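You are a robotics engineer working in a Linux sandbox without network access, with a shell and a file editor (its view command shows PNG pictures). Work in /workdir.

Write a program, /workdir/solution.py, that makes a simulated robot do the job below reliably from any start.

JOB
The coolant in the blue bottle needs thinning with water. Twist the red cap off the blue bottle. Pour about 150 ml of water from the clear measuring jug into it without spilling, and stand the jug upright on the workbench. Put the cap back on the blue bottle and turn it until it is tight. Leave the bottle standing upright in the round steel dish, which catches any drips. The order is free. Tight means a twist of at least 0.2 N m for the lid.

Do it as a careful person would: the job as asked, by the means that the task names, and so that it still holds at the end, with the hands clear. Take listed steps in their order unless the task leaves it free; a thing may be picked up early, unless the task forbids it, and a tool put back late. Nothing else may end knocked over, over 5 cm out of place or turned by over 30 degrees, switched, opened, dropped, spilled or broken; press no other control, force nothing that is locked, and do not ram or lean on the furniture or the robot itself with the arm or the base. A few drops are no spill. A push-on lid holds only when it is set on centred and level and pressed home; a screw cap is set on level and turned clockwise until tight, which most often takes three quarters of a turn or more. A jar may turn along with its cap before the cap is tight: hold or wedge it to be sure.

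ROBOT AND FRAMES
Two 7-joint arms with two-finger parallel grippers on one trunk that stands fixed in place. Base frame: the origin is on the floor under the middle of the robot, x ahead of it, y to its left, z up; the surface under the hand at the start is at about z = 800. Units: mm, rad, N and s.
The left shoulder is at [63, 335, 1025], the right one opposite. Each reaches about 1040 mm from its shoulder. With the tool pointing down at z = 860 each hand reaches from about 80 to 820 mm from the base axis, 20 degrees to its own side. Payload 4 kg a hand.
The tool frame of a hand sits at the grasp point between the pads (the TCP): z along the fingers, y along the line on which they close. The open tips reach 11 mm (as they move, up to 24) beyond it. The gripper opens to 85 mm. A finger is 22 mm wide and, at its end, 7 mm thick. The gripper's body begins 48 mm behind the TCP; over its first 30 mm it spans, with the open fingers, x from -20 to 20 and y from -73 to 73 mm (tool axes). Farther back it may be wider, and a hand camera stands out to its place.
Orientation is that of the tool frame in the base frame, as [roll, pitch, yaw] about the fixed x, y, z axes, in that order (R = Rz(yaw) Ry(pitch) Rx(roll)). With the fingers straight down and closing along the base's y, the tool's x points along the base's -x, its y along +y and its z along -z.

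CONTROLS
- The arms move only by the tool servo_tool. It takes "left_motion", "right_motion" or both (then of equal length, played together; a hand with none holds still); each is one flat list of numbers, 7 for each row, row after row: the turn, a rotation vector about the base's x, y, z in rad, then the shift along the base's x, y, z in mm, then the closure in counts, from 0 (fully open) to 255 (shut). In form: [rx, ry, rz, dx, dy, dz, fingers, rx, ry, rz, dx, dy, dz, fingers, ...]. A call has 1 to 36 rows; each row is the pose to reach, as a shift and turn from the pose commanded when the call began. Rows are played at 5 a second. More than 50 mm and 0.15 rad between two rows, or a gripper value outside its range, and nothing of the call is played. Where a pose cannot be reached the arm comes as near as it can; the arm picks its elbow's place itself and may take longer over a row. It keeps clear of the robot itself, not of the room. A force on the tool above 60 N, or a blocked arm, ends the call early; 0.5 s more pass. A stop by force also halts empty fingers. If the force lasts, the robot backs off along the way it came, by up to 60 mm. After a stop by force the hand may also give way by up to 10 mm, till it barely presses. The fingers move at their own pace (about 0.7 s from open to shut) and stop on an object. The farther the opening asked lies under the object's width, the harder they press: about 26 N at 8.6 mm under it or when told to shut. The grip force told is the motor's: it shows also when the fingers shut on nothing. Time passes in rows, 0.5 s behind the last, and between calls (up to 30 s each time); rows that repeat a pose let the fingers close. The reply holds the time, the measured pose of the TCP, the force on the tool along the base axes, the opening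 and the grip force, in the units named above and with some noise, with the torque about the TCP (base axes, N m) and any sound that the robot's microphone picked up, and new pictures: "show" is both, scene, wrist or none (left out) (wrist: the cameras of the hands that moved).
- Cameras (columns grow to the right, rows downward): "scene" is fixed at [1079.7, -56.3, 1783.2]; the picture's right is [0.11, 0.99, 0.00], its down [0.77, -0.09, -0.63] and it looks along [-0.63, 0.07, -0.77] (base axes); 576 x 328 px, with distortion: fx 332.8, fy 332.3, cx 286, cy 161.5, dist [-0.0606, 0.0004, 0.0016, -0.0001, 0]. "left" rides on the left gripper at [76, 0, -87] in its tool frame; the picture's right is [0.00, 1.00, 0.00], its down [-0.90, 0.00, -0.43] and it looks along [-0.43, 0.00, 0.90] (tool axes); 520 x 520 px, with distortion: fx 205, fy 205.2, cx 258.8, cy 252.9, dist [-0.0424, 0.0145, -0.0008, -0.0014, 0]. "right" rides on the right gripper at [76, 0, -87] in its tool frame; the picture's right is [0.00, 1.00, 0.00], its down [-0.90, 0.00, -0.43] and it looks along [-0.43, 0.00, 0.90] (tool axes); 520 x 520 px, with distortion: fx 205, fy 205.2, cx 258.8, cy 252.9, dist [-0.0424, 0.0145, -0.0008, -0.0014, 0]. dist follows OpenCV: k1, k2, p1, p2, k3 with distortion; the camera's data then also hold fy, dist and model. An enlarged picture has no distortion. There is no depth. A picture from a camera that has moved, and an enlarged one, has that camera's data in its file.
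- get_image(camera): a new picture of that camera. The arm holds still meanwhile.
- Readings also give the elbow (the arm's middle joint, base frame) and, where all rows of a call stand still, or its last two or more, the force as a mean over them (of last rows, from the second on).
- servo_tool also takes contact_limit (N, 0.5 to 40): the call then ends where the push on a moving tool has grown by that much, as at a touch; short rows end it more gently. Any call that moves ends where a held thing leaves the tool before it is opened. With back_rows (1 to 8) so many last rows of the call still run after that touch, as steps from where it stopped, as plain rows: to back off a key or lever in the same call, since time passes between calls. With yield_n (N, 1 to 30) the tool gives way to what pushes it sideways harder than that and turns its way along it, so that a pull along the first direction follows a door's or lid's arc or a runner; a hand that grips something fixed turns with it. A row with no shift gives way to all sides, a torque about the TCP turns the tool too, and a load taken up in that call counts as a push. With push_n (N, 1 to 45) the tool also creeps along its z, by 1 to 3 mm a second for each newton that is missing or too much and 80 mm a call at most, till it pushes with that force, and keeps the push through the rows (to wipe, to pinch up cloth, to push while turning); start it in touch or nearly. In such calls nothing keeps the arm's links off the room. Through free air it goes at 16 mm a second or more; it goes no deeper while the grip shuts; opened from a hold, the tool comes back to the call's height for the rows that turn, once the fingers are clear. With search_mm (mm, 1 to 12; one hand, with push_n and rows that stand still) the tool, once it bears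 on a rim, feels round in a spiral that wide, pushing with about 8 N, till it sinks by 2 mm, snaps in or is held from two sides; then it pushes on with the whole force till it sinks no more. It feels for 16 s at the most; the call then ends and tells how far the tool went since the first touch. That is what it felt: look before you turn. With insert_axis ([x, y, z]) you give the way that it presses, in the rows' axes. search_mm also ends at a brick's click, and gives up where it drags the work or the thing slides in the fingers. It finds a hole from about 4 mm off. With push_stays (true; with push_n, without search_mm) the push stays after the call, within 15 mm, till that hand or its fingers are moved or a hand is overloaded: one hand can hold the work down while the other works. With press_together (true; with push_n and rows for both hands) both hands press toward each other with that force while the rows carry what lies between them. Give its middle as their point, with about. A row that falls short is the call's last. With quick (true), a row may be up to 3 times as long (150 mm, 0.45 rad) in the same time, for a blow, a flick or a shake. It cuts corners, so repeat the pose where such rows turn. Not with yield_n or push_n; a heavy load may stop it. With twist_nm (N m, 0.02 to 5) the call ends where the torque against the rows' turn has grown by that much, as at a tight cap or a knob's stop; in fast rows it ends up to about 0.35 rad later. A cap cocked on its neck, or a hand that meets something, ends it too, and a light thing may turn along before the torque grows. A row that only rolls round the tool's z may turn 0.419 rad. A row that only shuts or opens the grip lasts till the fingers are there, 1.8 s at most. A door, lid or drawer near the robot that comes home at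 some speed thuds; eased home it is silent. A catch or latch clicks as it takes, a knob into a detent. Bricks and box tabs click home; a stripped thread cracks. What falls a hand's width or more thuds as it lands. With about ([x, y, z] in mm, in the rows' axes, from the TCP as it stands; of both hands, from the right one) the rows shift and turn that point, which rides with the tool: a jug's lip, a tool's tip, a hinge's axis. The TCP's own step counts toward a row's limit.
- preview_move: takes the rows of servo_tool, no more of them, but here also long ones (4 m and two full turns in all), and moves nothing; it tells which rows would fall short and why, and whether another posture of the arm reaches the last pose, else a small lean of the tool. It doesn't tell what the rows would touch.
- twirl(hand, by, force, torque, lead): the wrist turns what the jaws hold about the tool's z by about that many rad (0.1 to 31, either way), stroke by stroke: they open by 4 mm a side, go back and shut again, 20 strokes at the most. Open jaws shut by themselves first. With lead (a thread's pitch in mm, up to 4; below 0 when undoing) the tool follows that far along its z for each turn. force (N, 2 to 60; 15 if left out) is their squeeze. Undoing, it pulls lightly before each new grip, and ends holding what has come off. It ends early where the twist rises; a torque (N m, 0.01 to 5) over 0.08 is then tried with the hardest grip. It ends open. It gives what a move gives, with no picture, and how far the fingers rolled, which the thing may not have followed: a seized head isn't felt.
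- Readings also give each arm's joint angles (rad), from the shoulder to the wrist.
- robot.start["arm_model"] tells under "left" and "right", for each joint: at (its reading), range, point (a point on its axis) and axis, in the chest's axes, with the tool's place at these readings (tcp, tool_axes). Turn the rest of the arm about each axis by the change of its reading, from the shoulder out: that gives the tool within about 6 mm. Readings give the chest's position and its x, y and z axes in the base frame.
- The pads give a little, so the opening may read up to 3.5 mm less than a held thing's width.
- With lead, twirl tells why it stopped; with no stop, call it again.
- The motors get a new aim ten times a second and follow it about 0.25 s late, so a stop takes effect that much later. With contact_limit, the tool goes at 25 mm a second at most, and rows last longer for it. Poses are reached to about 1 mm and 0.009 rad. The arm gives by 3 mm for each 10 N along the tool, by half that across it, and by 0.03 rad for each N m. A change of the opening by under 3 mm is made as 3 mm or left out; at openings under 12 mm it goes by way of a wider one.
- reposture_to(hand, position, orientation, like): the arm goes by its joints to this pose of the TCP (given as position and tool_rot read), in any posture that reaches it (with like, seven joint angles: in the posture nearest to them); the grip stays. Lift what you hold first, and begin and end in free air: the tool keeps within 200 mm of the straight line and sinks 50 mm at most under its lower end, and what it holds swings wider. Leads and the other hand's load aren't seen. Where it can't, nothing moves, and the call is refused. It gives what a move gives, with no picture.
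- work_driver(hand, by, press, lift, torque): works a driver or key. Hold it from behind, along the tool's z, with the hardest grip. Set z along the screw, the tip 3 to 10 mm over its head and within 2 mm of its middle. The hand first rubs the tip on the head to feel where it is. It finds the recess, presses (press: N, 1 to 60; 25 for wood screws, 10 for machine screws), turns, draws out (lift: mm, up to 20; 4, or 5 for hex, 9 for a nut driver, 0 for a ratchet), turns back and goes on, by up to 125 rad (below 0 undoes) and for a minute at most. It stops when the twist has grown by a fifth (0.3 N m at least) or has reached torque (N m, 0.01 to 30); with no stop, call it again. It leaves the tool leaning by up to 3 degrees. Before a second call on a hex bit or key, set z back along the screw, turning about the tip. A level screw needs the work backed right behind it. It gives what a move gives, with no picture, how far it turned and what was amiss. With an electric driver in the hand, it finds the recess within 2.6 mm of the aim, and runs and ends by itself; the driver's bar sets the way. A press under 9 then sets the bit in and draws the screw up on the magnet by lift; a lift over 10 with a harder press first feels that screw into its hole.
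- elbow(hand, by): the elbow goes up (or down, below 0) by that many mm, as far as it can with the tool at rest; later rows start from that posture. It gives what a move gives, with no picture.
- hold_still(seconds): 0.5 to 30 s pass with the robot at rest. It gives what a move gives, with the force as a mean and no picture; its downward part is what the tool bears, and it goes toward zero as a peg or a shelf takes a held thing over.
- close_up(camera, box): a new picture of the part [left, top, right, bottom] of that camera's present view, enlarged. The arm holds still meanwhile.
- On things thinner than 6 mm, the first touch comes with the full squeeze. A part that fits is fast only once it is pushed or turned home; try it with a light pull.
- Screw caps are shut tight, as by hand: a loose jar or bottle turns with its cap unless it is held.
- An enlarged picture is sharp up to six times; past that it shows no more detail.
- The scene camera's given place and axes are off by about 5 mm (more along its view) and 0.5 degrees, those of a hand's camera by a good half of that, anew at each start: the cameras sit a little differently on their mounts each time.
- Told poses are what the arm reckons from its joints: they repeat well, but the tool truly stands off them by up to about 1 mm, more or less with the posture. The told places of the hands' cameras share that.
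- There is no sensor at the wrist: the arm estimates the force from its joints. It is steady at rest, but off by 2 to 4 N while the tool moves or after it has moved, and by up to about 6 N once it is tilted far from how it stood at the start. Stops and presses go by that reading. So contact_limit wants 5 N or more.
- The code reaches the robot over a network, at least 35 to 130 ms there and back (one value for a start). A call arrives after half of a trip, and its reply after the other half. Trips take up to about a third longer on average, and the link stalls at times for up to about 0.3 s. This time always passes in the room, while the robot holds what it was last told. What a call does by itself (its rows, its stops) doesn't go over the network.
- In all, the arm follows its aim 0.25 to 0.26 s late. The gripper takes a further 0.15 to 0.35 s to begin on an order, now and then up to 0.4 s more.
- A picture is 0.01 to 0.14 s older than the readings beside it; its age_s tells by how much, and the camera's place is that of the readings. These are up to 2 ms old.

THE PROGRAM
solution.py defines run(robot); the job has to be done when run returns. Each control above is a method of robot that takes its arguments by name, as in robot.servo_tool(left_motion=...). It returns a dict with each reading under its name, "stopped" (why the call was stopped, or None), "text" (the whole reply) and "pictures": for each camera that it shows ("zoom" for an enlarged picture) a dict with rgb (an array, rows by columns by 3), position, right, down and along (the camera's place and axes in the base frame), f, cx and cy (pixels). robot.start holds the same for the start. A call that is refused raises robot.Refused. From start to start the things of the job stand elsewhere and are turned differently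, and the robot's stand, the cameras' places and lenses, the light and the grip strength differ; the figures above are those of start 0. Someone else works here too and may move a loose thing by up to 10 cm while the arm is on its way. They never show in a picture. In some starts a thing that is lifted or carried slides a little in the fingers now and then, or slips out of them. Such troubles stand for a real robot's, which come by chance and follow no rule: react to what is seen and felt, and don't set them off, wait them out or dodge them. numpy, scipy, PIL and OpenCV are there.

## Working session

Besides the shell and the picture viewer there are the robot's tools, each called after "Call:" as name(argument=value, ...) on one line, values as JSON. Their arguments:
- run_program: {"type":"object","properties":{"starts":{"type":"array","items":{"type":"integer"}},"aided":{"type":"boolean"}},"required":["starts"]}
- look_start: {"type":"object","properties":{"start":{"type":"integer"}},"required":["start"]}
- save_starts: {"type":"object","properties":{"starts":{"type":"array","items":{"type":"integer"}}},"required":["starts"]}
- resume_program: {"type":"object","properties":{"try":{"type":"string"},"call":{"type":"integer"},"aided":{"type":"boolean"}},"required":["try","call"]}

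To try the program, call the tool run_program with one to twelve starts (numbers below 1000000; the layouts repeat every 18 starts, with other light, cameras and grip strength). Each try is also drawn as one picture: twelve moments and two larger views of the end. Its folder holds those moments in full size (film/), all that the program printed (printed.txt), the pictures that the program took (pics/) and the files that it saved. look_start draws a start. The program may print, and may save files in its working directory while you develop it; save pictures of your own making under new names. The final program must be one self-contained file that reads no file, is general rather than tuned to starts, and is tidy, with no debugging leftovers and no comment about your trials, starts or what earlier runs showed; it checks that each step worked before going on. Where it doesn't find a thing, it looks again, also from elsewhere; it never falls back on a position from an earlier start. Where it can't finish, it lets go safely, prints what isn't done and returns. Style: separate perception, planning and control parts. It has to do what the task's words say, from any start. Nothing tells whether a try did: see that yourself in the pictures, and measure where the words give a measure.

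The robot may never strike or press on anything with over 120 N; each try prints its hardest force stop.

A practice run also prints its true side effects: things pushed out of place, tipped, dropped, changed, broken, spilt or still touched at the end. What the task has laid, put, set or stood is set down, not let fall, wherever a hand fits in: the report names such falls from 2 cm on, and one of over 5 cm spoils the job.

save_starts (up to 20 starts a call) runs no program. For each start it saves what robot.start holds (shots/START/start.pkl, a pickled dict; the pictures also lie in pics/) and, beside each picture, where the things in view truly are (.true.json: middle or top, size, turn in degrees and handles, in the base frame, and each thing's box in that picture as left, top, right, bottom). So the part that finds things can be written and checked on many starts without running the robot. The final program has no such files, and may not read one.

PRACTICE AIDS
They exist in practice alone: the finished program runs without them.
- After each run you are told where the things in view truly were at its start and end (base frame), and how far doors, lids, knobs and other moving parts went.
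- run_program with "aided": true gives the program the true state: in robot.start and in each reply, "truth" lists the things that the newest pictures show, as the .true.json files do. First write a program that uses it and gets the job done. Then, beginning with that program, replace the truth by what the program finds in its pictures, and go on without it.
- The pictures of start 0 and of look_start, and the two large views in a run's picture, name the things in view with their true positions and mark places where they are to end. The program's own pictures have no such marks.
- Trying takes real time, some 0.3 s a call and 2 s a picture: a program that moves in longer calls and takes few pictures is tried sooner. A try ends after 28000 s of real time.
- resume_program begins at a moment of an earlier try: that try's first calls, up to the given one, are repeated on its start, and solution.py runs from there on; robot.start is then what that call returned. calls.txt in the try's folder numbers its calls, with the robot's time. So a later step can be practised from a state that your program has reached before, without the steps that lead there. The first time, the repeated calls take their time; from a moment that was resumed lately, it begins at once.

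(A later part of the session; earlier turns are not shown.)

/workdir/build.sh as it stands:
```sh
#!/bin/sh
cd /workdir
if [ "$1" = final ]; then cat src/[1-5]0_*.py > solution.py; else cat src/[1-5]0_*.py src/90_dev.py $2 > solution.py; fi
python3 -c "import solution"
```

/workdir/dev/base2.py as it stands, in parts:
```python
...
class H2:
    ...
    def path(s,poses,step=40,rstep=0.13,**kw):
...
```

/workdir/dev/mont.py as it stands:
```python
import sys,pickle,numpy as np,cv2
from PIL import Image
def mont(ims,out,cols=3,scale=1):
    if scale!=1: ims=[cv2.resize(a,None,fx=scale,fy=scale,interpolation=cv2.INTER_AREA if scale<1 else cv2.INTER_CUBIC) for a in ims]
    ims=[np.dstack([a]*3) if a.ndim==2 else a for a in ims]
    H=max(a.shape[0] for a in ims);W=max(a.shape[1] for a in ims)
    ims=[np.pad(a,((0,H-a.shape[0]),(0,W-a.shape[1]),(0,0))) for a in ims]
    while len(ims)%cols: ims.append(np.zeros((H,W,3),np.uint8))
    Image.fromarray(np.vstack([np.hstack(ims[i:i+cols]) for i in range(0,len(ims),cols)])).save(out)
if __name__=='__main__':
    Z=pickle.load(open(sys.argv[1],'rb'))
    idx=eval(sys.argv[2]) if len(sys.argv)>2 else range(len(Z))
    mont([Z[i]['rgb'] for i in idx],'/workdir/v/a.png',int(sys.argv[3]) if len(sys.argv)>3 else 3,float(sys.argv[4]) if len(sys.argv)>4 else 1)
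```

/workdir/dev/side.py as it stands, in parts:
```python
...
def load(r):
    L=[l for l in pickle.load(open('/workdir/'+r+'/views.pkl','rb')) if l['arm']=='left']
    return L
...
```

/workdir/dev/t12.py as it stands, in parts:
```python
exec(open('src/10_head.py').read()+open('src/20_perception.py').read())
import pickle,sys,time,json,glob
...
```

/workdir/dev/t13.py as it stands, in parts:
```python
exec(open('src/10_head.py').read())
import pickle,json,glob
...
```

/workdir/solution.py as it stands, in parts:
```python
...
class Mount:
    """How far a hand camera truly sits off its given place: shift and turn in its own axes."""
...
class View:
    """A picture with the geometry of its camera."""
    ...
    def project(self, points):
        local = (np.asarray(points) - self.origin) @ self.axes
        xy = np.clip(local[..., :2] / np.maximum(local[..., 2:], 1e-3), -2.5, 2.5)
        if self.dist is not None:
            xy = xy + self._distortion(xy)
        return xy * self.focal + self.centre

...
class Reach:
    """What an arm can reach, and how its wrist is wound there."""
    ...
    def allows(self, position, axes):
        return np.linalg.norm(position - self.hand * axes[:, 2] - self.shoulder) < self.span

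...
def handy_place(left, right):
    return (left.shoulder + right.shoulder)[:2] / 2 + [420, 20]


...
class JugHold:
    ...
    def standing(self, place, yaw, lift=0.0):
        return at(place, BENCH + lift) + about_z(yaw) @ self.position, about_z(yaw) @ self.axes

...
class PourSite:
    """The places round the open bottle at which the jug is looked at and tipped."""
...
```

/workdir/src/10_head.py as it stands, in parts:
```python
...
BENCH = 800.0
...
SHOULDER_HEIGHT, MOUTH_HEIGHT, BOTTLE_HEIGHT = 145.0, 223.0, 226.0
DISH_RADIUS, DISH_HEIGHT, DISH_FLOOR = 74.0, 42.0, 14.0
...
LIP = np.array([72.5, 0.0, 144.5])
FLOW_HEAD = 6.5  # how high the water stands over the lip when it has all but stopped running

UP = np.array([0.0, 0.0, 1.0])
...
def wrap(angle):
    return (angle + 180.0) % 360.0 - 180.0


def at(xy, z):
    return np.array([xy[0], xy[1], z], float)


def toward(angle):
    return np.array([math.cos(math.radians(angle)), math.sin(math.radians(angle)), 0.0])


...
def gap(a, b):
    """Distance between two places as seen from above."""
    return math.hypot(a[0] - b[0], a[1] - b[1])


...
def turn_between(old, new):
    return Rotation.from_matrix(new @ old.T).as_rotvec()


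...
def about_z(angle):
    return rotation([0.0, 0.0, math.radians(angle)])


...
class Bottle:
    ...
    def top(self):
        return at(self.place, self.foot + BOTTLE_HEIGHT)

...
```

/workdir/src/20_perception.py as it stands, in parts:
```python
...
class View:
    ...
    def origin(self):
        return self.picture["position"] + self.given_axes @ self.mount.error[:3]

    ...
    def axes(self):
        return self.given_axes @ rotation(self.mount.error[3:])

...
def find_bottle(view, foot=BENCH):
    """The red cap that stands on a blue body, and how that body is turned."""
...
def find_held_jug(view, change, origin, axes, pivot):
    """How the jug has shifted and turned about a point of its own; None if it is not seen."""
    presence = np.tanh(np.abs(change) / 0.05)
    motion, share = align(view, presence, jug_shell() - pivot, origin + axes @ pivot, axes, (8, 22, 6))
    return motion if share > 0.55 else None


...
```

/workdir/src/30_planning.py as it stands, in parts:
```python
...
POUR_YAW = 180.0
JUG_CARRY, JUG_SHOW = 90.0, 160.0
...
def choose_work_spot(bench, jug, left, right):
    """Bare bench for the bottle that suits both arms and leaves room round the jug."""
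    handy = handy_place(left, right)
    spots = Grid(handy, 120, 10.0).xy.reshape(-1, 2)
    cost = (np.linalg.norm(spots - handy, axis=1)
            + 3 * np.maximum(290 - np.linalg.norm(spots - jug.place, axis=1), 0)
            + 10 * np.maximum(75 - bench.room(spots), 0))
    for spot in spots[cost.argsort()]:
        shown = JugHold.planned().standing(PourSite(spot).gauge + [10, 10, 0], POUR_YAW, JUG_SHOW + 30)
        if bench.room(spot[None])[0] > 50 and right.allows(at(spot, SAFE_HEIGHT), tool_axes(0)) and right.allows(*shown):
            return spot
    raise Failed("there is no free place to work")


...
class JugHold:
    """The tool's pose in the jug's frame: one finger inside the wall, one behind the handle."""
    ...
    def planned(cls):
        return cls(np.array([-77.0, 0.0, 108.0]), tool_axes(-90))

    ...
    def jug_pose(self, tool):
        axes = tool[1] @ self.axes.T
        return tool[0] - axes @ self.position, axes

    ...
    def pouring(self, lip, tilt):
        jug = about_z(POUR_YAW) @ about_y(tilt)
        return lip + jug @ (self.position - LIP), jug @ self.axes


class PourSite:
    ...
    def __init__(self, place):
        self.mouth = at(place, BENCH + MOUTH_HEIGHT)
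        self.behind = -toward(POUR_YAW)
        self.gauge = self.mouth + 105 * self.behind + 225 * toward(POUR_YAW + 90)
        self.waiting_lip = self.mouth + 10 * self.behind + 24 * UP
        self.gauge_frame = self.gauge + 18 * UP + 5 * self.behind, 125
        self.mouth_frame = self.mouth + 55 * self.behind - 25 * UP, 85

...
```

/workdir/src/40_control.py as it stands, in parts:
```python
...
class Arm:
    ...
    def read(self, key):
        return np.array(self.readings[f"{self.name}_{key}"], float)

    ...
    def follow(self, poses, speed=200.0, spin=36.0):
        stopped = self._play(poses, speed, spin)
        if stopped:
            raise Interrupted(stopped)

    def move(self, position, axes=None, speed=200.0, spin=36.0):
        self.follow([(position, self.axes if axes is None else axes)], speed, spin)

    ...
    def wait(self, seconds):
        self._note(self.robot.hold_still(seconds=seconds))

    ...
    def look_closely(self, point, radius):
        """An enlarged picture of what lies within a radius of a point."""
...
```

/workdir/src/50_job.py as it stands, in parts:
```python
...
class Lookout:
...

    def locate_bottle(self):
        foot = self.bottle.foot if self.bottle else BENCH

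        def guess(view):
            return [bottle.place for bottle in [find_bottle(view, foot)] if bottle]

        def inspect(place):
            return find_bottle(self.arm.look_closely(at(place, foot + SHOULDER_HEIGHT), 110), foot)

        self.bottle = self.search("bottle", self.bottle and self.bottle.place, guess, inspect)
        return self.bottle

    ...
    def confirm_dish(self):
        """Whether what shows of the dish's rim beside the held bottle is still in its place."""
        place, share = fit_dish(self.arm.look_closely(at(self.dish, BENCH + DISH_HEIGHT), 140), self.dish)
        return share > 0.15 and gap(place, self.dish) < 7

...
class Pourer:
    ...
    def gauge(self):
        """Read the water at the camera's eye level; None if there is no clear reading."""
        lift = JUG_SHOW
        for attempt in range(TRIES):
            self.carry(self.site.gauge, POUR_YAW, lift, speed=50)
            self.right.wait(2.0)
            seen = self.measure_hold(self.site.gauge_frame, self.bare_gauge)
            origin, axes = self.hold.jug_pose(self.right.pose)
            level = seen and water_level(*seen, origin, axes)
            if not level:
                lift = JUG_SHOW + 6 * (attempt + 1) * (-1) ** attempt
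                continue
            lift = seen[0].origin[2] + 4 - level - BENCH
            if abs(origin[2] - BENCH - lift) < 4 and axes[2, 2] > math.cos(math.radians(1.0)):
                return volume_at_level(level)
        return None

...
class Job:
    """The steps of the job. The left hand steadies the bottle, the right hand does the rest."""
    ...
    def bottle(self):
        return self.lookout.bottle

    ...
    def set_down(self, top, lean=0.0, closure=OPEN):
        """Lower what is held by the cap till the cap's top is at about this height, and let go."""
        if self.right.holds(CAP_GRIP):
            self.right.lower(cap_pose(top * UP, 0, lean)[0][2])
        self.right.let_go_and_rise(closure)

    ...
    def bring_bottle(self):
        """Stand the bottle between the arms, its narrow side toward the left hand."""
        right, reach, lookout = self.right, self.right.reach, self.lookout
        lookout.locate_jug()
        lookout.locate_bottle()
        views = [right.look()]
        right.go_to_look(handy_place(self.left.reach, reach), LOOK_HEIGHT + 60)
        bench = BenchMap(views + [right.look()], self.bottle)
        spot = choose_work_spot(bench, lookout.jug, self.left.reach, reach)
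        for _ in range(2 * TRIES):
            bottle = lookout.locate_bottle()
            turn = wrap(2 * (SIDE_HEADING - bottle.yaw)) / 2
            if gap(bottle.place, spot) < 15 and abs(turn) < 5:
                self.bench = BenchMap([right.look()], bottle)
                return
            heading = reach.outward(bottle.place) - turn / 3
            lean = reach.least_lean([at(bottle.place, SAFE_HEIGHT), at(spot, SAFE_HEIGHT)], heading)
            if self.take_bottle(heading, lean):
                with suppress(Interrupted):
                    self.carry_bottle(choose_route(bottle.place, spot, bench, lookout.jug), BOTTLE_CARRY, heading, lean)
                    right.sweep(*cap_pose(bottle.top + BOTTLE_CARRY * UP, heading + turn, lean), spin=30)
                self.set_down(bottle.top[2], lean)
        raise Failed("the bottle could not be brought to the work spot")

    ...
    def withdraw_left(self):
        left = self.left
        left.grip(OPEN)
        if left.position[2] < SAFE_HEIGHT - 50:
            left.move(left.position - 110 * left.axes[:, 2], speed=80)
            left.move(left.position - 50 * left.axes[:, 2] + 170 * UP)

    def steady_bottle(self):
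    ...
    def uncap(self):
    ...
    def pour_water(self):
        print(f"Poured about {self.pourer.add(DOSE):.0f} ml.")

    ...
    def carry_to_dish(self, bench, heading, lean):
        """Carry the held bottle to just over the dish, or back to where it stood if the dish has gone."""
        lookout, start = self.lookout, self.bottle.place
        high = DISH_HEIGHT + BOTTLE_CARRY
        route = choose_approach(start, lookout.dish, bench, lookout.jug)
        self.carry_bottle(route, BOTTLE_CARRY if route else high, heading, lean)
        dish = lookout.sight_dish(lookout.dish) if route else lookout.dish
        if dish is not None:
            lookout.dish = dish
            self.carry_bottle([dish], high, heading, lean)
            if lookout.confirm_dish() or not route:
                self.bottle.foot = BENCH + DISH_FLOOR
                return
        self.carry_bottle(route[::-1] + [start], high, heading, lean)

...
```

```bash
cd /workdir && cat > dev/ed.py <<'E'
def sub(path, old, new, count=1):
    s=open(path).read(); assert old in s, (path, old[:60]); open(path,'w').write(s.replace(old,new,count))
def cut(path, start, end, new=''):
    s=open(path).read(); i=s.index(start); j=s.index(end,i) if end else len(s); open(path,'w').write(s[:i]+new+s[j:])
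H,P,N,C,J,D=['/workdir/src/'+n for n in ('10_head.py','20_perception.py','30_planning.py','40_control.py','50_job.py','90_dev.py')]
E
cd dev && python3 - <<'E'
from ed import *
sub(H,'FLOW_HEAD = 6.5','FLOW_HEAD = 7.0')
cut(J,'    def locate_bottle(self):','        self.bottle = self.search','''    def floor_at(self, place):
        in_dish = self.dish is not None and gap(place, self.dish) < DISH_RADIUS / 2
        return BENCH + DISH_FLOOR if in_dish else BENCH

    def locate_bottle(self):
        def guess(view):
            return [bottle.place for bottle in [find_bottle(view)] if bottle]

        def inspect(place):
            return find_bottle(self.arm.look_closely(at(place, BENCH + SHOULDER_HEIGHT), 110), self.floor_at(place))

''')
sub(J,'''            if lookout.confirm_dish() or not route:
                self.bottle.foot = BENCH + DISH_FLOOR
                return
''','''            if not route or lookout.confirm_dish():
                return
''')
sub(J,'''                self.set_down(bottle.top[2], lean)
                if self.in_dish():''','''                self.set_down(lookout.floor_at(bottle.place) + BOTTLE_HEIGHT, lean)
                if self.in_dish():''')
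E
cat > /workdir/src/90_dev.py <<'E'


# ---- development overlay ----
import pickle, inspect as _inspect, traceback as _tb, time as _time
_LOG = []; _T = {}; _OUT = []; _S = {}
def _say(*a):
    _OUT.append(' '.join(str(x) for x in a))
def _truth(reply):
    for t in reply.get('truth') or []:
        if t['name'] == 'lid' and t['centre'][0] > 1000: continue
        _T[t['name']] = t
def _caller():
    names = [f.function for f in _inspect.stack()[2:11] if f.function not in ('wrapped', 'places', '<genexpr>', '<listcomp>', 'do', 'run', '_run', 'search', '_servo', '_play', '<module>', '_run_code', '_run_module_as_main', 'follow', 'call')]
    return '<'.join(names[:3])
def _brief(n):
    t = _T.get(n)
    return None if t is None else (t['centre'], t.get('yaw'), t.get('tilt'))
def _watch(s, o):
    if not o.get('right_position'): return
    p = np.array(o['right_position']); A = Rotation.from_euler('xyz', o['right_tool_rot']).as_matrix()
    for t in o.get('truth') or []:
        n = t['name']
        if n not in ('lid', 'measuring jug', 'coolant bottle', 'steel parts dish') or t['centre'][0] > 1000: continue
        c = np.array(t['centre']); rel = (c - p) @ A
        held = o['right_gripper_force'] > 5 and o['right_opening'] > 30 and ((n == 'measuring jug') == (o['right_opening'] > 44)) and np.linalg.norm(rel) < dict(lid=30).get(n, 135) and n != 'steel parts dish'
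        old = _S.get(n)
        if old and held and old[0]:
            if np.linalg.norm(rel - old[2]) > 3.5: _say(f'  SLIDE [{s.n} t{s.t:.0f}]', n, (rel - old[2]).round(1), t.get('tilt'), o['right_opening'], _caller())
            else: rel = old[2]
        elif old and not held and not old[0] and np.linalg.norm(c - old[1]) > 10:
            _say(f'  MOVED [{s.n} t{s.t:.0f}]', n, old[1], c, t.get('tilt'), 'hand', p, _caller())
        _S[n] = held, c, rel
class _Spy:
    def __init__(s, robot): s.r = robot; s.start = robot.start; s.Refused = robot.Refused; s.n = 0; s.t = 0; _truth(robot.start); _watch(s, robot.start)
    def __getattr__(s, k):
        f = getattr(s.r, k)
        def call(**kw):
            o = f(**kw); s.n += 1; _truth(o); s.t = o.get('time') or s.t
            ex = [l[:230] for l in o['text'].split('\n') if not l.startswith(('left_', 'right_', 'chest', 'time', 'truth', 'stopped', 'stops so', 'hardest')) and 'joints allow' not in l]
            if k in ('get_image', 'close_up'): ex = []
            if o.get('stopped') or ex:
                why = (o.get('stopped') or '')
                _say(f'  [{s.n} t{s.t:.0f}]', k, _caller(), '|', 'touch' if 'as much as was asked' in why else why[:110], ex or '', 'R', o.get('right_position'), o.get('right_opening'))
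            for h in ('left', 'right'):
                if o.get(h + '_elbow') and o[h + '_elbow'][2] < 990: _say('  LOW ELBOW', h, o[h + '_elbow'], _caller())
            _watch(s, o)
            return o
        return call
def _wrap_look(name):
    old = getattr(Arm, name)
    def wrapped(self, *a):
        v = old(self, *a)
        _LOG.append(dict(tag=_caller(), arm=self.name, kind=name, pic=v.picture, args=a, mount=self.mount.error.copy(), truth=dict(_T), n=self.robot.n,
                         readings={k: x for k, x in self.readings.items() if k.startswith(('left_', 'right_'))}))
        return v
    setattr(Arm, name, wrapped)
_wrap_look('look'); _wrap_look('look_closely')
def _jug_true():
    J = _T['measuring jug']; yaw = J['yaw'] + 180
    return np.array(J['centre'][:2]) + 14 * toward(yaw)[:2], yaw
def _wrap_step(cls, name):
    old = getattr(cls, name)
    def wrapped(self, *a, **k):
        r = old(self, *a, **k); info = ''; shown = r
        K = self if cls is Lookout else self.lookout; R = K.arm
        if name.startswith('locate') or r is None: shown = ''
        if name == 'measure_hold':
            shown = r is not None; o, X = self.hold.jug_pose(R.pose)
            info = f"hold {(self.hold.position - JugHold.planned().position).round(1)} pitch {np.degrees(turn_between(self.hold.axes, JugHold.planned().axes))[1]:.1f} w{R.read('opening')} tilt {np.degrees(np.arccos(min(1, X[2, 2]))):.1f} z {o[2] - 800:.0f}"
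            if 'measuring jug' in _T: info += f" err {((o + X @ [-14, 0, 72.5] - _T['measuring jug']['centre']) @ X).round(1)} T{_T['measuring jug']['tilt']}"
        if name == 'cap_on_neck' and r: shown = f"{r[0].round(1)} {np.degrees(np.linalg.norm(r[1])):.1f}"
        if 'coolant bottle' in _T:
            if name in ('locate_bottle', 'calibrate_camera', 'take_bottle', 'grasp_side'):
                B = _T['coolant bottle']; info = f"err {(K.bottle.place - B['centre'][:2]).round(1)} {wrap(2 * (K.bottle.yaw - B['yaw'])) / 2:.1f} {_brief('coolant bottle')}"
            if name in ('locate_jug',):
                c, yaw = _jug_true(); info = f"err {(K.jug.place - c).round(1)} {wrap(K.jug.yaw - yaw):.1f} s{K.jug.score:.2f} {_brief('measuring jug')}"
            if name == 'locate_dish': info = f"err {(K.dish - _T['steel parts dish']['centre'][:2]).round(1)}"
            if name == 'locate_loose_cap': info = f"err {(K.cap - _T['lid']['centre'][:2]).round(1)} {_brief('lid')}"
            if name in ('recap', 'seat_cap', 'in_dish'): info = f"{_brief('lid')} {_brief('coolant bottle')}"
        if name == 'grasp_side': info += f" {self.left.read('opening')} Lmount {self.left.mount.error[:3].round(1)}"
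        _say(f'[{R.robot.n} t{R.robot.t:.0f}]', name, np.round(shown, 1) if isinstance(shown, float) else shown, info)
        return r
    setattr(cls, name, wrapped)
for _n in ('locate_bottle locate_jug locate_dish locate_loose_cap take_bottle calibrate_camera grasp_side uncap park_cap cap_on_neck seat_cap tighten_cap '
           'fetch_cap recap confirm_jug confirm_dish take measure_hold gauge pour put_back add in_dish').split():
    for _c in (Job, Lookout, Pourer):
        if hasattr(_c, _n): _wrap_step(_c, _n)
_side0 = find_cap_from_side
def find_cap_from_side(view, top, seated):
    r = _side0(view, top, seated)
    if not seated: _say('  hover cap', r and (r[0].round(1), np.degrees(r[1]).round(1)), 'true', 'lid' in _T and ((_T['lid']['centre'] + 11 * UP - top).round(1), _T['lid']['tilt']))
    return r
_run = run
def run(robot):
    t0 = _time.process_time()
    try:
        _run(_Spy(robot))
    except Exception:
        _say(_tb.format_exc()); print(_tb.format_exc()[-300:])
    finally:
        _say('cpu', round(_time.process_time() - t0, 1))
        open('log.txt', 'w').write('\n'.join(_OUT) + '\n')
        pickle.dump(_LOG, open('views.pkl', 'wb'))
E
cd /workdir && ./build.sh dev && (python3 -m pyflakes solution.py 2>&1 | head)
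```

```text
python3.13: No module named pyflakes
```

Call:
run_program(starts=[24,43,19,31], aided=true)

```text
start 24: the program ran to its end; ended at 355 s after 161 calls; force stops 0; side effects: none; picture: runs/021_start24/film.png
truly, at the start (base frame, mm): coolant bottle middle [494.0, -90.0, 911.0], turned 3.0 degrees; measuring jug middle [482.0, -302.0, 872.0], turned 60.0 degrees; workbench top [833.0, 326.0, 800.0], turned -90.0 degrees; steel parts dish middle [775.0, -120.0, 821.0], turned -90.0 degrees; lid middle [494.0, -90.0, 1015.0], turned 3.0 degrees
truly, at the end (base frame, mm): coolant bottle middle [775.0, -121.0, 925.0], turned 83.0 degrees; measuring jug middle [486.0, -302.0, 872.0], turned 60.0 degrees; workbench top [833.0, 326.0, 800.0], turned -90.0 degrees; steel parts dish middle [775.0, -120.0, 821.0], turned -90.0 degrees; lid middle [775.0, -121.0, 1029.0], turned -52.0 degrees; new pump inlet nut middle [811.0, 93.0, 937.0], turned to -0.0 degrees (shut 0.0, open 360.0); new pump soap barb middle [903.0, 15.0, 880.0], slid to 0.0 (shut 0.0, open 0.0); pliers middle [723.0, -312.0, 808.0], turned -82.0 degrees; new pump middle [900.0, 100.0, 876.0], turned 110.0 degrees; extension bar middle [702.0, 100.0, 807.0], turned 2.0 degrees; funnel middle [1020.0, -130.0, 862.0], turned -60.0 degrees; spanner middle [725.0, 330.0, 804.0], turned -86.0 degrees; socket middle [819.0, 222.0, 813.0], turned -55.0 degrees; socket middle [815.0, 258.0, 813.0], turned -75.0 degrees
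truly, parts that move: new pump inlet nut turns from 0 (shut) to 360 (open) degrees: -0 at the start, -0 to -0 on the way, -0 at the end; new pump soap barb slides from 0 (shut) to 0 (open) mm: 0 at the start, 0 to 0 on the way, 0 at the end
Poured about 137 ml.
The job is done.

start 43: the program ran to its end; ended at 361 s after 162 calls; force stops 0; side effects: none; picture: runs/021_start43/film.png
truly, at the start (base frame, mm): coolant bottle middle [387.0, -112.0, 911.0], turned -40.0 degrees; measuring jug middle [416.0, -331.0, 872.0], turned -173.0 degrees; workbench top [732.0, 327.0, 800.0], turned -90.0 degrees; steel parts dish middle [675.0, -120.0, 821.0], turned -90.0 degrees; lid middle [387.0, -112.0, 1015.0], turned -40.0 degrees
truly, at the end (base frame, mm): coolant bottle middle [677.0, -119.0, 925.0], turned -95.0 degrees; measuring jug middle [415.0, -331.0, 872.0], turned -172.0 degrees; workbench top [732.0, 327.0, 800.0], turned -90.0 degrees; steel parts dish middle [675.0, -120.0, 821.0], turned -90.0 degrees; lid middle [677.0, -119.0, 1029.0], turned 129.0 degrees; new pump inlet nut middle [711.0, 93.0, 937.0], turned to -0.0 degrees (shut 0.0, open 360.0); new pump soap barb middle [803.0, 16.0, 880.0], slid to 0.0 (shut 0.0, open 0.0); extension bar middle [602.0, 100.0, 807.0], turned 2.0 degrees; spanner middle [625.0, 330.0, 804.0], turned -86.0 degrees; pliers middle [623.0, -312.0, 808.0], turned -82.0 degrees; new pump middle [800.0, 100.0, 876.0], turned 110.0 degrees; socket middle [715.0, 258.0, 813.0], turned -75.0 degrees; socket middle [719.0, 222.0, 813.0], turned -55.0 degrees; socket middle [719.0, 294.0, 813.0], turned -95.0 degrees; socket middle [715.0, 330.0, 813.0], turned -115.0 degrees; funnel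 middle [920.0, -130.0, 862.0], turned -60.0 degrees
truly, parts that move: new pump inlet nut turns from 0 (shut) to 360 (open) degrees: -0 at the start, -0 to -0 on the way, -0 at the end; new pump soap barb slides from 0 (shut) to 0 (open) mm: 0 at the start, 0 to 0 on the way, 0 at the end
Poured about 140 ml.
The job is done.

start 19: the program ran to its end; ended at 23 s after 11 calls; force stops 0; side effects: none; picture: runs/021_start19/film.png
truly, at the start (base frame, mm): coolant bottle middle [576.0, 27.0, 911.0], turned 130.0 degrees; measuring jug middle [542.0, -211.0, 872.0], turned 159.0 degrees; workbench top [833.0, 226.0, 800.0], turned -90.0 degrees; steel parts dish middle [775.0, -220.0, 821.0], turned -90.0 degrees; lid middle [576.0, 27.0, 1015.0], turned 130.0 degrees
truly, at the end (base frame, mm): coolant bottle middle [576.0, 27.0, 911.0], turned 130.0 degrees; measuring jug middle [542.0, -211.0, 872.0], turned 159.0 degrees; workbench top [833.0, 226.0, 800.0], turned -90.0 degrees; steel parts dish middle [775.0, -220.0, 821.0], turned -90.0 degrees; lid middle [576.0, 27.0, 1015.0], turned 130.0 degrees; new pump inlet nut middle [811.0, -7.0, 937.0], turned to -0.0 degrees (shut 0.0, open 360.0); extension bar middle [702.0, 0.0, 807.0], turned 2.0 degrees
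truly, parts that move: new pump inlet nut turns from 0 (shut) to 360 (open) degrees: -0 at the start, -0 to -0 on the way, -0 at the end
Stopped, as there is no free place to work. Not done: steady the bottle; take the cap off; pour the water in; stand the jug on the bench; screw the cap on tight; stand the bottle in the dish.

start 31: the program ran to its end; ended at 351 s after 161 calls; force stops 0; side effects: none; picture: runs/021_start31/film.png
truly, at the start (base frame, mm): coolant bottle middle [579.0, 118.0, 911.0], turned 176.0 degrees; measuring jug middle [522.0, -243.0, 872.0], turned 27.0 degrees; workbench top [833.0, 276.0, 800.0], turned -90.0 degrees; steel parts dish middle [803.0, -174.0, 821.0], turned -172.0 degrees; lid middle [579.0, 118.0, 1015.0], turned 176.0 degrees
truly, at the end (base frame, mm): coolant bottle middle [801.0, -173.0, 925.0], turned -97.0 degrees; measuring jug middle [523.0, -245.0, 872.0], turned 27.0 degrees; workbench top [833.0, 276.0, 800.0], turned -90.0 degrees; steel parts dish middle [803.0, -174.0, 821.0], turned -172.0 degrees; lid middle [801.0, -173.0, 1029.0], turned 131.0 degrees; new pump inlet nut middle [811.0, 43.0, 937.0], turned to -0.0 degrees (shut 0.0, open 360.0); new pump soap barb middle [903.0, -35.0, 880.0], slid to 0.0 (shut 0.0, open 0.0); new pump middle [900.0, 50.0, 876.0], turned 110.0 degrees; pliers middle [722.0, -362.0, 808.0], turned -82.0 degrees; extension bar middle [702.0, 50.0, 807.0], turned 2.0 degrees; funnel middle [1020.0, -180.0, 862.0], turned -60.0 degrees; spanner middle [725.0, 280.0, 804.0], turned -86.0 degrees; lid middle [1185.0, -205.0, 1015.0], turned -80.0 degrees; socket middle [815.0, 208.0, 813.0], turned -75.0 degrees; socket middle [819.0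, 172.0, 813.0], turned -55.0 degrees; socket middle [819.0, 244.0, 813.0], turned -95.0 degrees
truly, parts that move: new pump inlet nut turns from 0 (shut) to 360 (open) degrees: -0 at the start, -0 to -0 on the way, -0 at the end; new pump soap barb slides from 0 (shut) to 0 (open) mm: 0 at the start, 0 to 0 on the way, 0 at the end
Poured about 146 ml.
The job is done.
```

```bash
cd /workdir && cat runs/021_start43/log.txt; for s in 24 31; do echo == $s; grep -E "SLIDE|MOVED|measure_hold|gauge|hover|cap_on|LOW|\[\\]" runs/021_start$s/log.txt; done
```

```text
[5 t17] locate_jug  err [2.2 1.3] -0.4 s0.98 ([416.0, -331.0, 872.0], -173.0, 0)
[7 t20] locate_bottle  err [0.8 1.4] 0.5 ([387.0, -112.0, 911.0], -40.0, 0)
[12 t23] locate_bottle  err [0.4 0.8] 0.5 ([387.0, -112.0, 911.0], -40.0, 0)
[18 t31] take_bottle True err [0.9 0.5] 0.5 ([386.0, -111.0, 912.0], -40.0, 0)
  [23 t42] servo_tool feel<lower<set_down | touch  R [450.8, 19.7, 1027.6] 39.6
[27 t47] locate_bottle  err [0.1 1.2] -0.5 ([448.0, 20.0, 911.0], -95.0, 0)
[37 t61] calibrate_camera True err [ 0.1 -0.9] -0.5 ([448.0, 20.0, 911.0], -95.0, 0)
[48 t76] grasp_side True err [ 0.1 -0.7] -0.5 ([448.0, 20.0, 911.0], -95.0, 0) 56.8 Lmount [ 2.  -0.1  0.1]
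  [55 t121] twirl twirl<uncap | it has come off its thread and is still held ['fingers rolled: -6.475', 'strokes: 4'] R [448.9, 19.5, 1036.5] 39.1
  SLIDE [55 t121] coolant bottle [-0.1  2.7  9.5] 0 39.1 twirl<uncap
  [61 t140] servo_tool feel<lower<set_down | touch  R [568.6, -20.6, 824.2] 39.1
[63 t143] park_cap  
[64 t143] cap_on_neck  
[64 t143] uncap  
[70 t151] locate_jug  err [ 1.1 -0.3] -1.0 s0.97 ([416.0, -331.0, 872.0], -173.0, 0)
[73 t156] confirm_jug True 
[76 t162] take  
  SLIDE [78 t168] measuring jug [0.1 0.9 6. ] 1 48.8 move<carry<present
[83 t185] measure_hold True hold [-1.   1.1  4. ] pitch 1.7 w48.8 tilt 1.5 z 154 err [1.9 0.6 0.8] T1
[86 t189] measure_hold True hold [-1.2  0.8  4.2] pitch 1.6 w48.8 tilt 0.4 z 154 err [1.8 0.6 0.3] T0
[86 t189] gauge 343.1 
[88 t197] measure_hold True hold [-0.9  0.3  5. ] pitch 1.7 w48.8 tilt 49.0 z 206 err [ 1.1  0.6 -0.9] T49
[97 t229] pour  
[100 t232] measure_hold True hold [-1.1  0.2  4.4] pitch 1.5 w48.8 tilt 0.2 z 160 err [2.2 0.5 0.1] T0
  SLIDE [102 t236] measuring jug [ 2.8 -1.5  2.5] 1 48.8 wait<gauge<add
[103 t236] measure_hold True hold [-1.5  0.9  5.6] pitch 2.3 w48.8 tilt 0.4 z 170 err [1.2 0.8 0.5] T1
[103 t236] gauge 202.9 
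[103 t236] add 140.2 
  [109 t258] servo_tool feel<lower<put_back | touch  R [352.1, -337.1, 914.9] 48.8
[111 t261] put_back  
[114 t265] locate_jug  err [1.  0.6] -0.2 s0.97 ([415.0, -331.0, 872.0], -172.0, 0)
[116 t268] locate_loose_cap  err [-0.6  1.7] ([568.0, -20.0, 811.0], 15.0, 0)
[123 t281] fetch_cap  
  hover cap (array([0.7, 0.5, 0.1]), array([0. , 0.4, 0. ])) true (array([-0.1,  1.7,  0. ]), 0)
  [129 t289] servo_tool feel<seat_cap<recap | touch  R [447.4, 19.4, 1030.7] 39.1
[131 t291] seat_cap True ([448.0, 20.0, 1019.0], 38.0, 0) ([448.0, 20.0, 912.0], -95.0, 0)
  [132 t322] twirl twirl<tighten_cap<recap | the twist at the wrist rose to the torque asked for ['fingers rolled: 4.643', 'strokes: 4'] R [448.8, 19.6, 1027.7] 58.4
[135 t324] cap_on_neck [ 0.2  0.3 -0. ] 0.1 
[135 t324] tighten_cap True 
[135 t324] recap  ([448.0, 20.0, 1016.0], 129.0, 0) ([448.0, 20.0, 912.0], -95.0, 0)
[140 t334] locate_dish  err [ 0.2 -1. ]
[143 t336] locate_bottle  err [-0.5 -0. ] -1.0 ([448.0, 20.0, 911.0], -95.0, 0)
[149 t343] take_bottle True err [-0.6 -0.4] -1.0 ([448.0, 20.0, 911.0], -95.0, 0)
[155 t352] confirm_dish True 
  [157 t356] servo_tool feel<lower<set_down | touch  R [673.0, -121.7, 1042.5] 39.1
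[161 t360] locate_dish  err [-0.2 -1.2]
[162 t360] in_dish True ([677.0, -119.0, 1029.0], 129.0, 0) ([677.0, -119.0, 925.0], -95.0, 0)
cpu 10.7
== 24
  SLIDE [55 t124] coolant bottle [1.  0.1 9.6] 0 39.2 twirl<uncap
[64 t144] cap_on_neck  
[82 t180] measure_hold True hold [-0.8  2.5  2.4] pitch 0.5 w49.6 tilt 0.8 z 157 err [ 2.1 -2.7 -1.6] T1
[85 t184] measure_hold True hold [-0.9  2.9  2.2] pitch 0.7 w49.6 tilt 0.3 z 149 err [ 2.6 -3.4 -1.2] T0
[85 t184] gauge 336.0 
[87 t193] measure_hold True hold [-0.4  1.5  0.5] pitch 0.6 w49.6 tilt 49.0 z 209 err [ 2.6 -1.8 -0.1] T49
[99 t228] measure_hold True hold [-0.9  3.   2. ] pitch 0.6 w49.6 tilt 0.4 z 159 err [ 2.7 -2.7 -1.4] T1
[102 t233] measure_hold True hold [-1.   3.3  2.5] pitch 0.5 w49.6 tilt 0.3 z 168 err [ 2.2 -3.4 -1. ] T1
[102 t233] gauge 199.4 
  hover cap (array([ 0.1,  0.6, -0.7]), array([0. , 0.1, 0. ])) true (array([ 0.8, -0.2,  0. ]), 0)
[133 t316] cap_on_neck [-0.7 -0.5  0.1] 0.5 
== 31
  SLIDE [55 t126] coolant bottle [-1.6  1.   9.5] 0 39.3 twirl<uncap
[64 t148] cap_on_neck  
[82 t180] measure_hold True hold [0.6 1.5 1.5] pitch -0.2 w50.0 tilt 0.6 z 159 err [ 1.5 -2.1 -0.8] T1
[85 t184] measure_hold True hold [0.6 1.5 1.6] pitch -0.2 w50.0 tilt 0.2 z 153 err [ 1.2 -2.3 -1.7] T0
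[85 t184] gauge 322.5 
[87 t192] measure_hold True hold [-0.5  0.3 -1.3] pitch -0.1 w50.0 tilt 50.5 z 212 err [ 1.9 -0.7  1.6] T50
[99 t228] measure_hold True hold [0.8 0.8 1.6] pitch -0.3 w50.0 tilt 0.4 z 157 err [ 1.5 -1.6 -1.4] T0
[102 t232] measure_hold True hold [0.6 1.3 1.7] pitch -0.3 w50.0 tilt 0.4 z 171 err [ 1.6 -2.  -1.1] T0
[102 t232] gauge 176.2 
  hover cap (array([-0.4, -0.6,  0.4]), array([0.1, 0.6, 0. ])) true (array([ 0.4, -0.9,  1. ]), 0)
[133 t310] cap_on_neck [-0.3  0.4 -0. ] 0.0 
```

```bash
cd /workdir && ls shots | head -20; python3 - <<'E'
import sys,pickle; sys.path.insert(0,'/workdir')
from solution import *
for s in range(18):
    S=pickle.load(open(f'shots/{s}/start.pkl','rb')); R=Reach(S,'right'); L=Reach(S,'left')
    import json,glob
    T=json.load(open(sorted(glob.glob(f'shots/{s}/pics/*scene*.true.json'))[0]))
    T=T if isinstance(T,list) else T.get('things',T)
    W=[t for t in T if t['name']=='workbench'][0]
    h=handy_place(L,R)
    def maxx(y,lift):
        return max(x for x in range(300,800,5) if R.allows(*JugHold.planned().standing(PourSite([x,y]).gauge,180,lift)))
    print(s,R.shoulder.round(),round(R.span),round(R.hand),h.round(),W.get('top',W.get('centre')),W.get('size'),[maxx(y,190) for y in (-20,20,70)], maxx(20,160))
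E
```

```text
0
1
10
11
12
13
14
15
16
17
2
3
4
5
6
7
8
9
0 [  60. -330. 1025.] 710 310 [480.  20.] [733.0, 326.0, 800.0] [1473.0, 815.0] [470, 460, 450] 480
1 [  60. -330. 1025.] 710 310 [480.  20.] [833.0, 226.0, 800.0] [1473.0, 815.0] [470, 460, 445] 480
2 [  60. -330. 1025.] 710 310 [480.  20.] [783.0, 276.0, 800.0] [1473.0, 815.0] [470, 460, 445] 480
3 [  60. -330. 1025.] 710 310 [480.  20.] [833.0, 326.0, 800.0] [1473.0, 815.0] [470, 460, 445] 480
4 [  60. -330. 1025.] 710 310 [480.  20.] [833.0, 276.0, 800.0] [1473.0, 815.0] [470, 460, 450] 480
5 [  60. -330. 1025.] 710 310 [480.  20.] [783.0, 226.0, 800.0] [1473.0, 815.0] [470, 460, 450] 480
6 [  60. -330. 1025.] 710 310 [480.  20.] [833.0, 326.0, 800.0] [1473.0, 815.0] [470, 460, 445] 480
7 [  60. -330. 1025.] 710 310 [480.  20.] [733.0, 326.0, 800.0] [1473.0, 815.0] [470, 460, 445] 480
8 [  60. -330. 1025.] 710 310 [480.  20.] [833.0, 276.0, 800.0] [1473.0, 815.0] [465, 460, 445] 480
9 [  60. -330. 1025.] 710 310 [480.  20.] [732.0, 227.0, 800.0] [1473.0, 815.0] [470, 460, 450] 480
10 [  60. -330. 1025.] 710 310 [480.  20.] [733.0, 226.0, 800.0] [1473.0, 815.0] [470, 460, 450] 480
11 [  60. -330. 1025.] 710 310 [480.  20.] [733.0, 226.0, 800.0] [1473.0, 815.0] [465, 460, 445] 480
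12 [  60. -330. 1025.] 710 310 [480.  20.] [783.0, 276.0, 800.0] [1473.0, 815.0] [470, 460, 445] 480
13 [  60. -330. 1025.] 710 310 [480.  20.] [833.0, 276.0, 800.0] [1473.0, 815.0] [470, 460, 450] 480
14 [  60. -330. 1025.] 710 310 [480.  20.] [733.0, 226.0, 800.0] [1473.0, 815.0] [470, 460, 450] 480
15 [  60. -330. 1025.] 710 310 [480.  20.] [733.0, 276.0, 800.0] [1473.0, 815.0] [470, 460, 445] 480
16 [  60. -330. 1025.] 710 310 [480.  20.] [783.0, 226.0, 800.0] [1473.0, 815.0] [470, 460, 450] 480
17 [  60. -330. 1025.] 710 310 [480.  20.] [783.0, 276.0, 800.0] [1473.0, 815.0] [470, 460, 450] 480
```

```bash
cd /workdir && python3 - <<'E'
import sys,pickle,json,glob; sys.path.insert(0,'/workdir'); sys.path.insert(0,'dev')
from solution import *
from mont import mont
ims=[]
for s in (10,14):
    S=pickle.load(open(f'shots/{s}/start.pkl','rb'))
    for f in sorted(glob.glob(f'shots/{s}/pics/*.true.json')):
        T=json.load(open(f)); T=T if isinstance(T,list) else T.get('things',T)
        if 'scene' in f: print(s,[(t['name'],t.get('centre'),t.get('size')) for t in T if t.get('centre') and t['centre'][1]>0])
    for cam in ('scene','left'):
        v=View(S['pictures'][cam],Mount()); im=np.array(v.picture['rgb']).copy()
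        for x in range(400,901,100):
            for y in range(200,801,100):
                p=v.project(np.array([x,y,800.])); cv2.circle(im,tuple(np.int32(p)),2,(255,255,0) if x==600 or y==500 else (255,0,0),-1)
        ims.append(im)
mont(ims,'v/a.png',2)
E
```

```text
10 []
14 []
```

View /workdir/v/a.png

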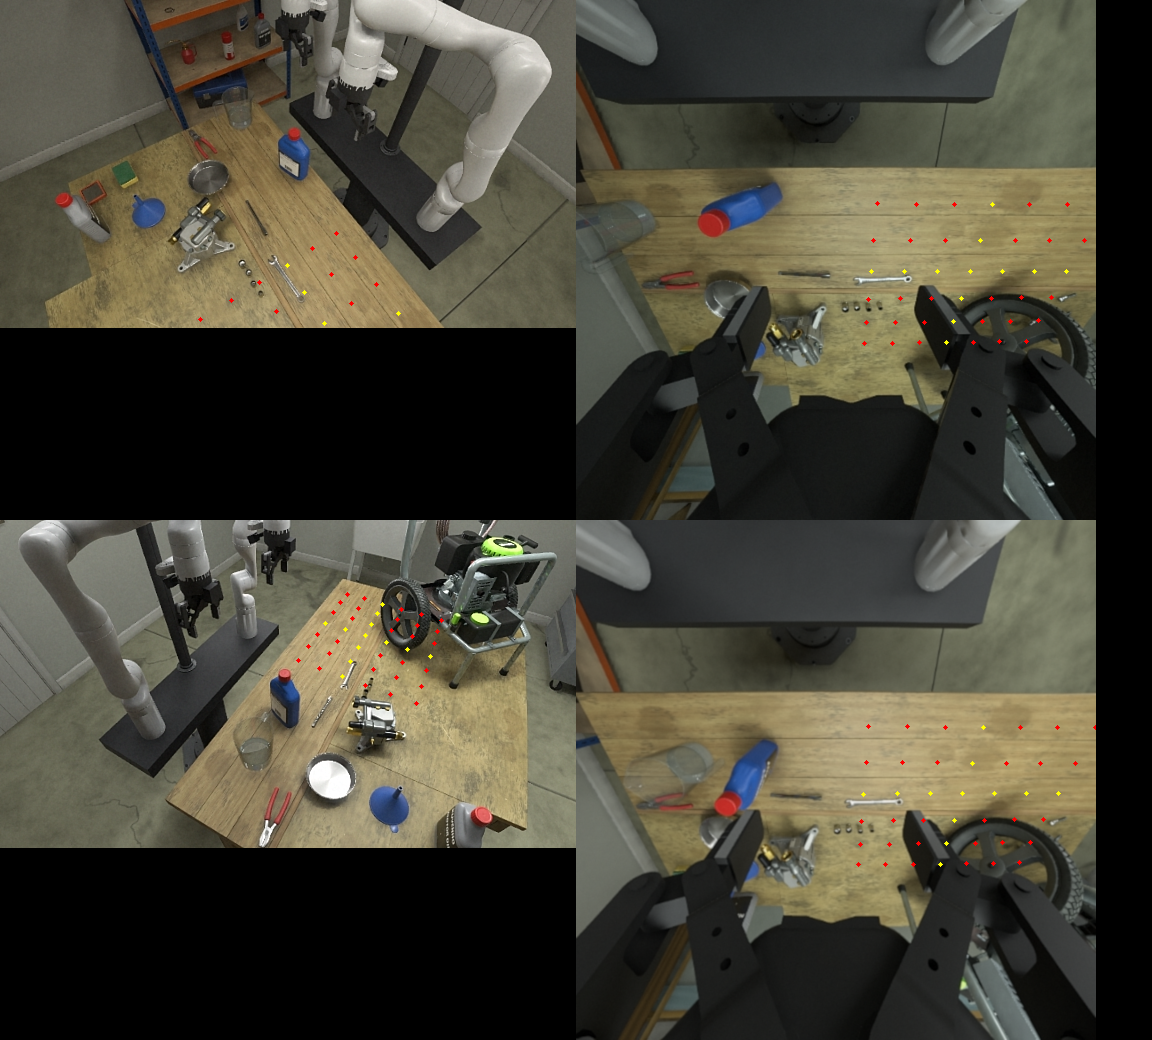

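```bash
cd /workdir/dev && python3 - <<'E'
from ed import *
sub(N,'PourSite(spot).gauge + [10, 10, 0], POUR_YAW, JUG_SHOW + 30)','PourSite(spot).gauge, POUR_YAW, JUG_SHOW)')
sub(N,'self.mouth + 105 * self.behind + 225 * toward','self.mouth + 85 * self.behind + 240 * toward')
sub(P,'''    """How the jug has shifted and turned about a point of its own; None if it is not seen."""''','''    """How the jug has shifted and turned across the view, about a point of its own; None if it is not seen."""''')
sub(P,'''    return motion if share > 0.55 else None
''','''    return motion * [1, 0, 1, 0, 1, 0] if share > 0.55 else None
''')
sub(J,'lift = seen[0].origin[2] + 4 - level - BENCH','lift = min(seen[0].origin[2] + 4 - level - BENCH, JUG_SHOW + 18)')
sub(J,'''            left.move(left.position - 50 * left.axes[:, 2] + 170 * UP)''','''            left.move(left.position - 20 * left.axes[:, 2] + 170 * UP)''')
E
cat > exp12.py <<'E'

def _exp(robot):
    job = Job(robot); R = job.right
    job.steady_bottle(); job.uncap(); job.pour_water()
    p = job.pourer
    lip = at(p.site.gauge, 1060) + about_z(180) @ LIP * [1, 1, 0] + [0, -40, 0]
    R.follow([p.hold.pouring(lip + 45 * max(0, 1 - t / 40) * UP, t) for t in np.linspace(0, 105, 15)], speed=60, spin=10)
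    R.wait(10)
_run = _exp
E
cd .. && ./build.sh dev dev/exp12.py
```

```text
(no output)
```

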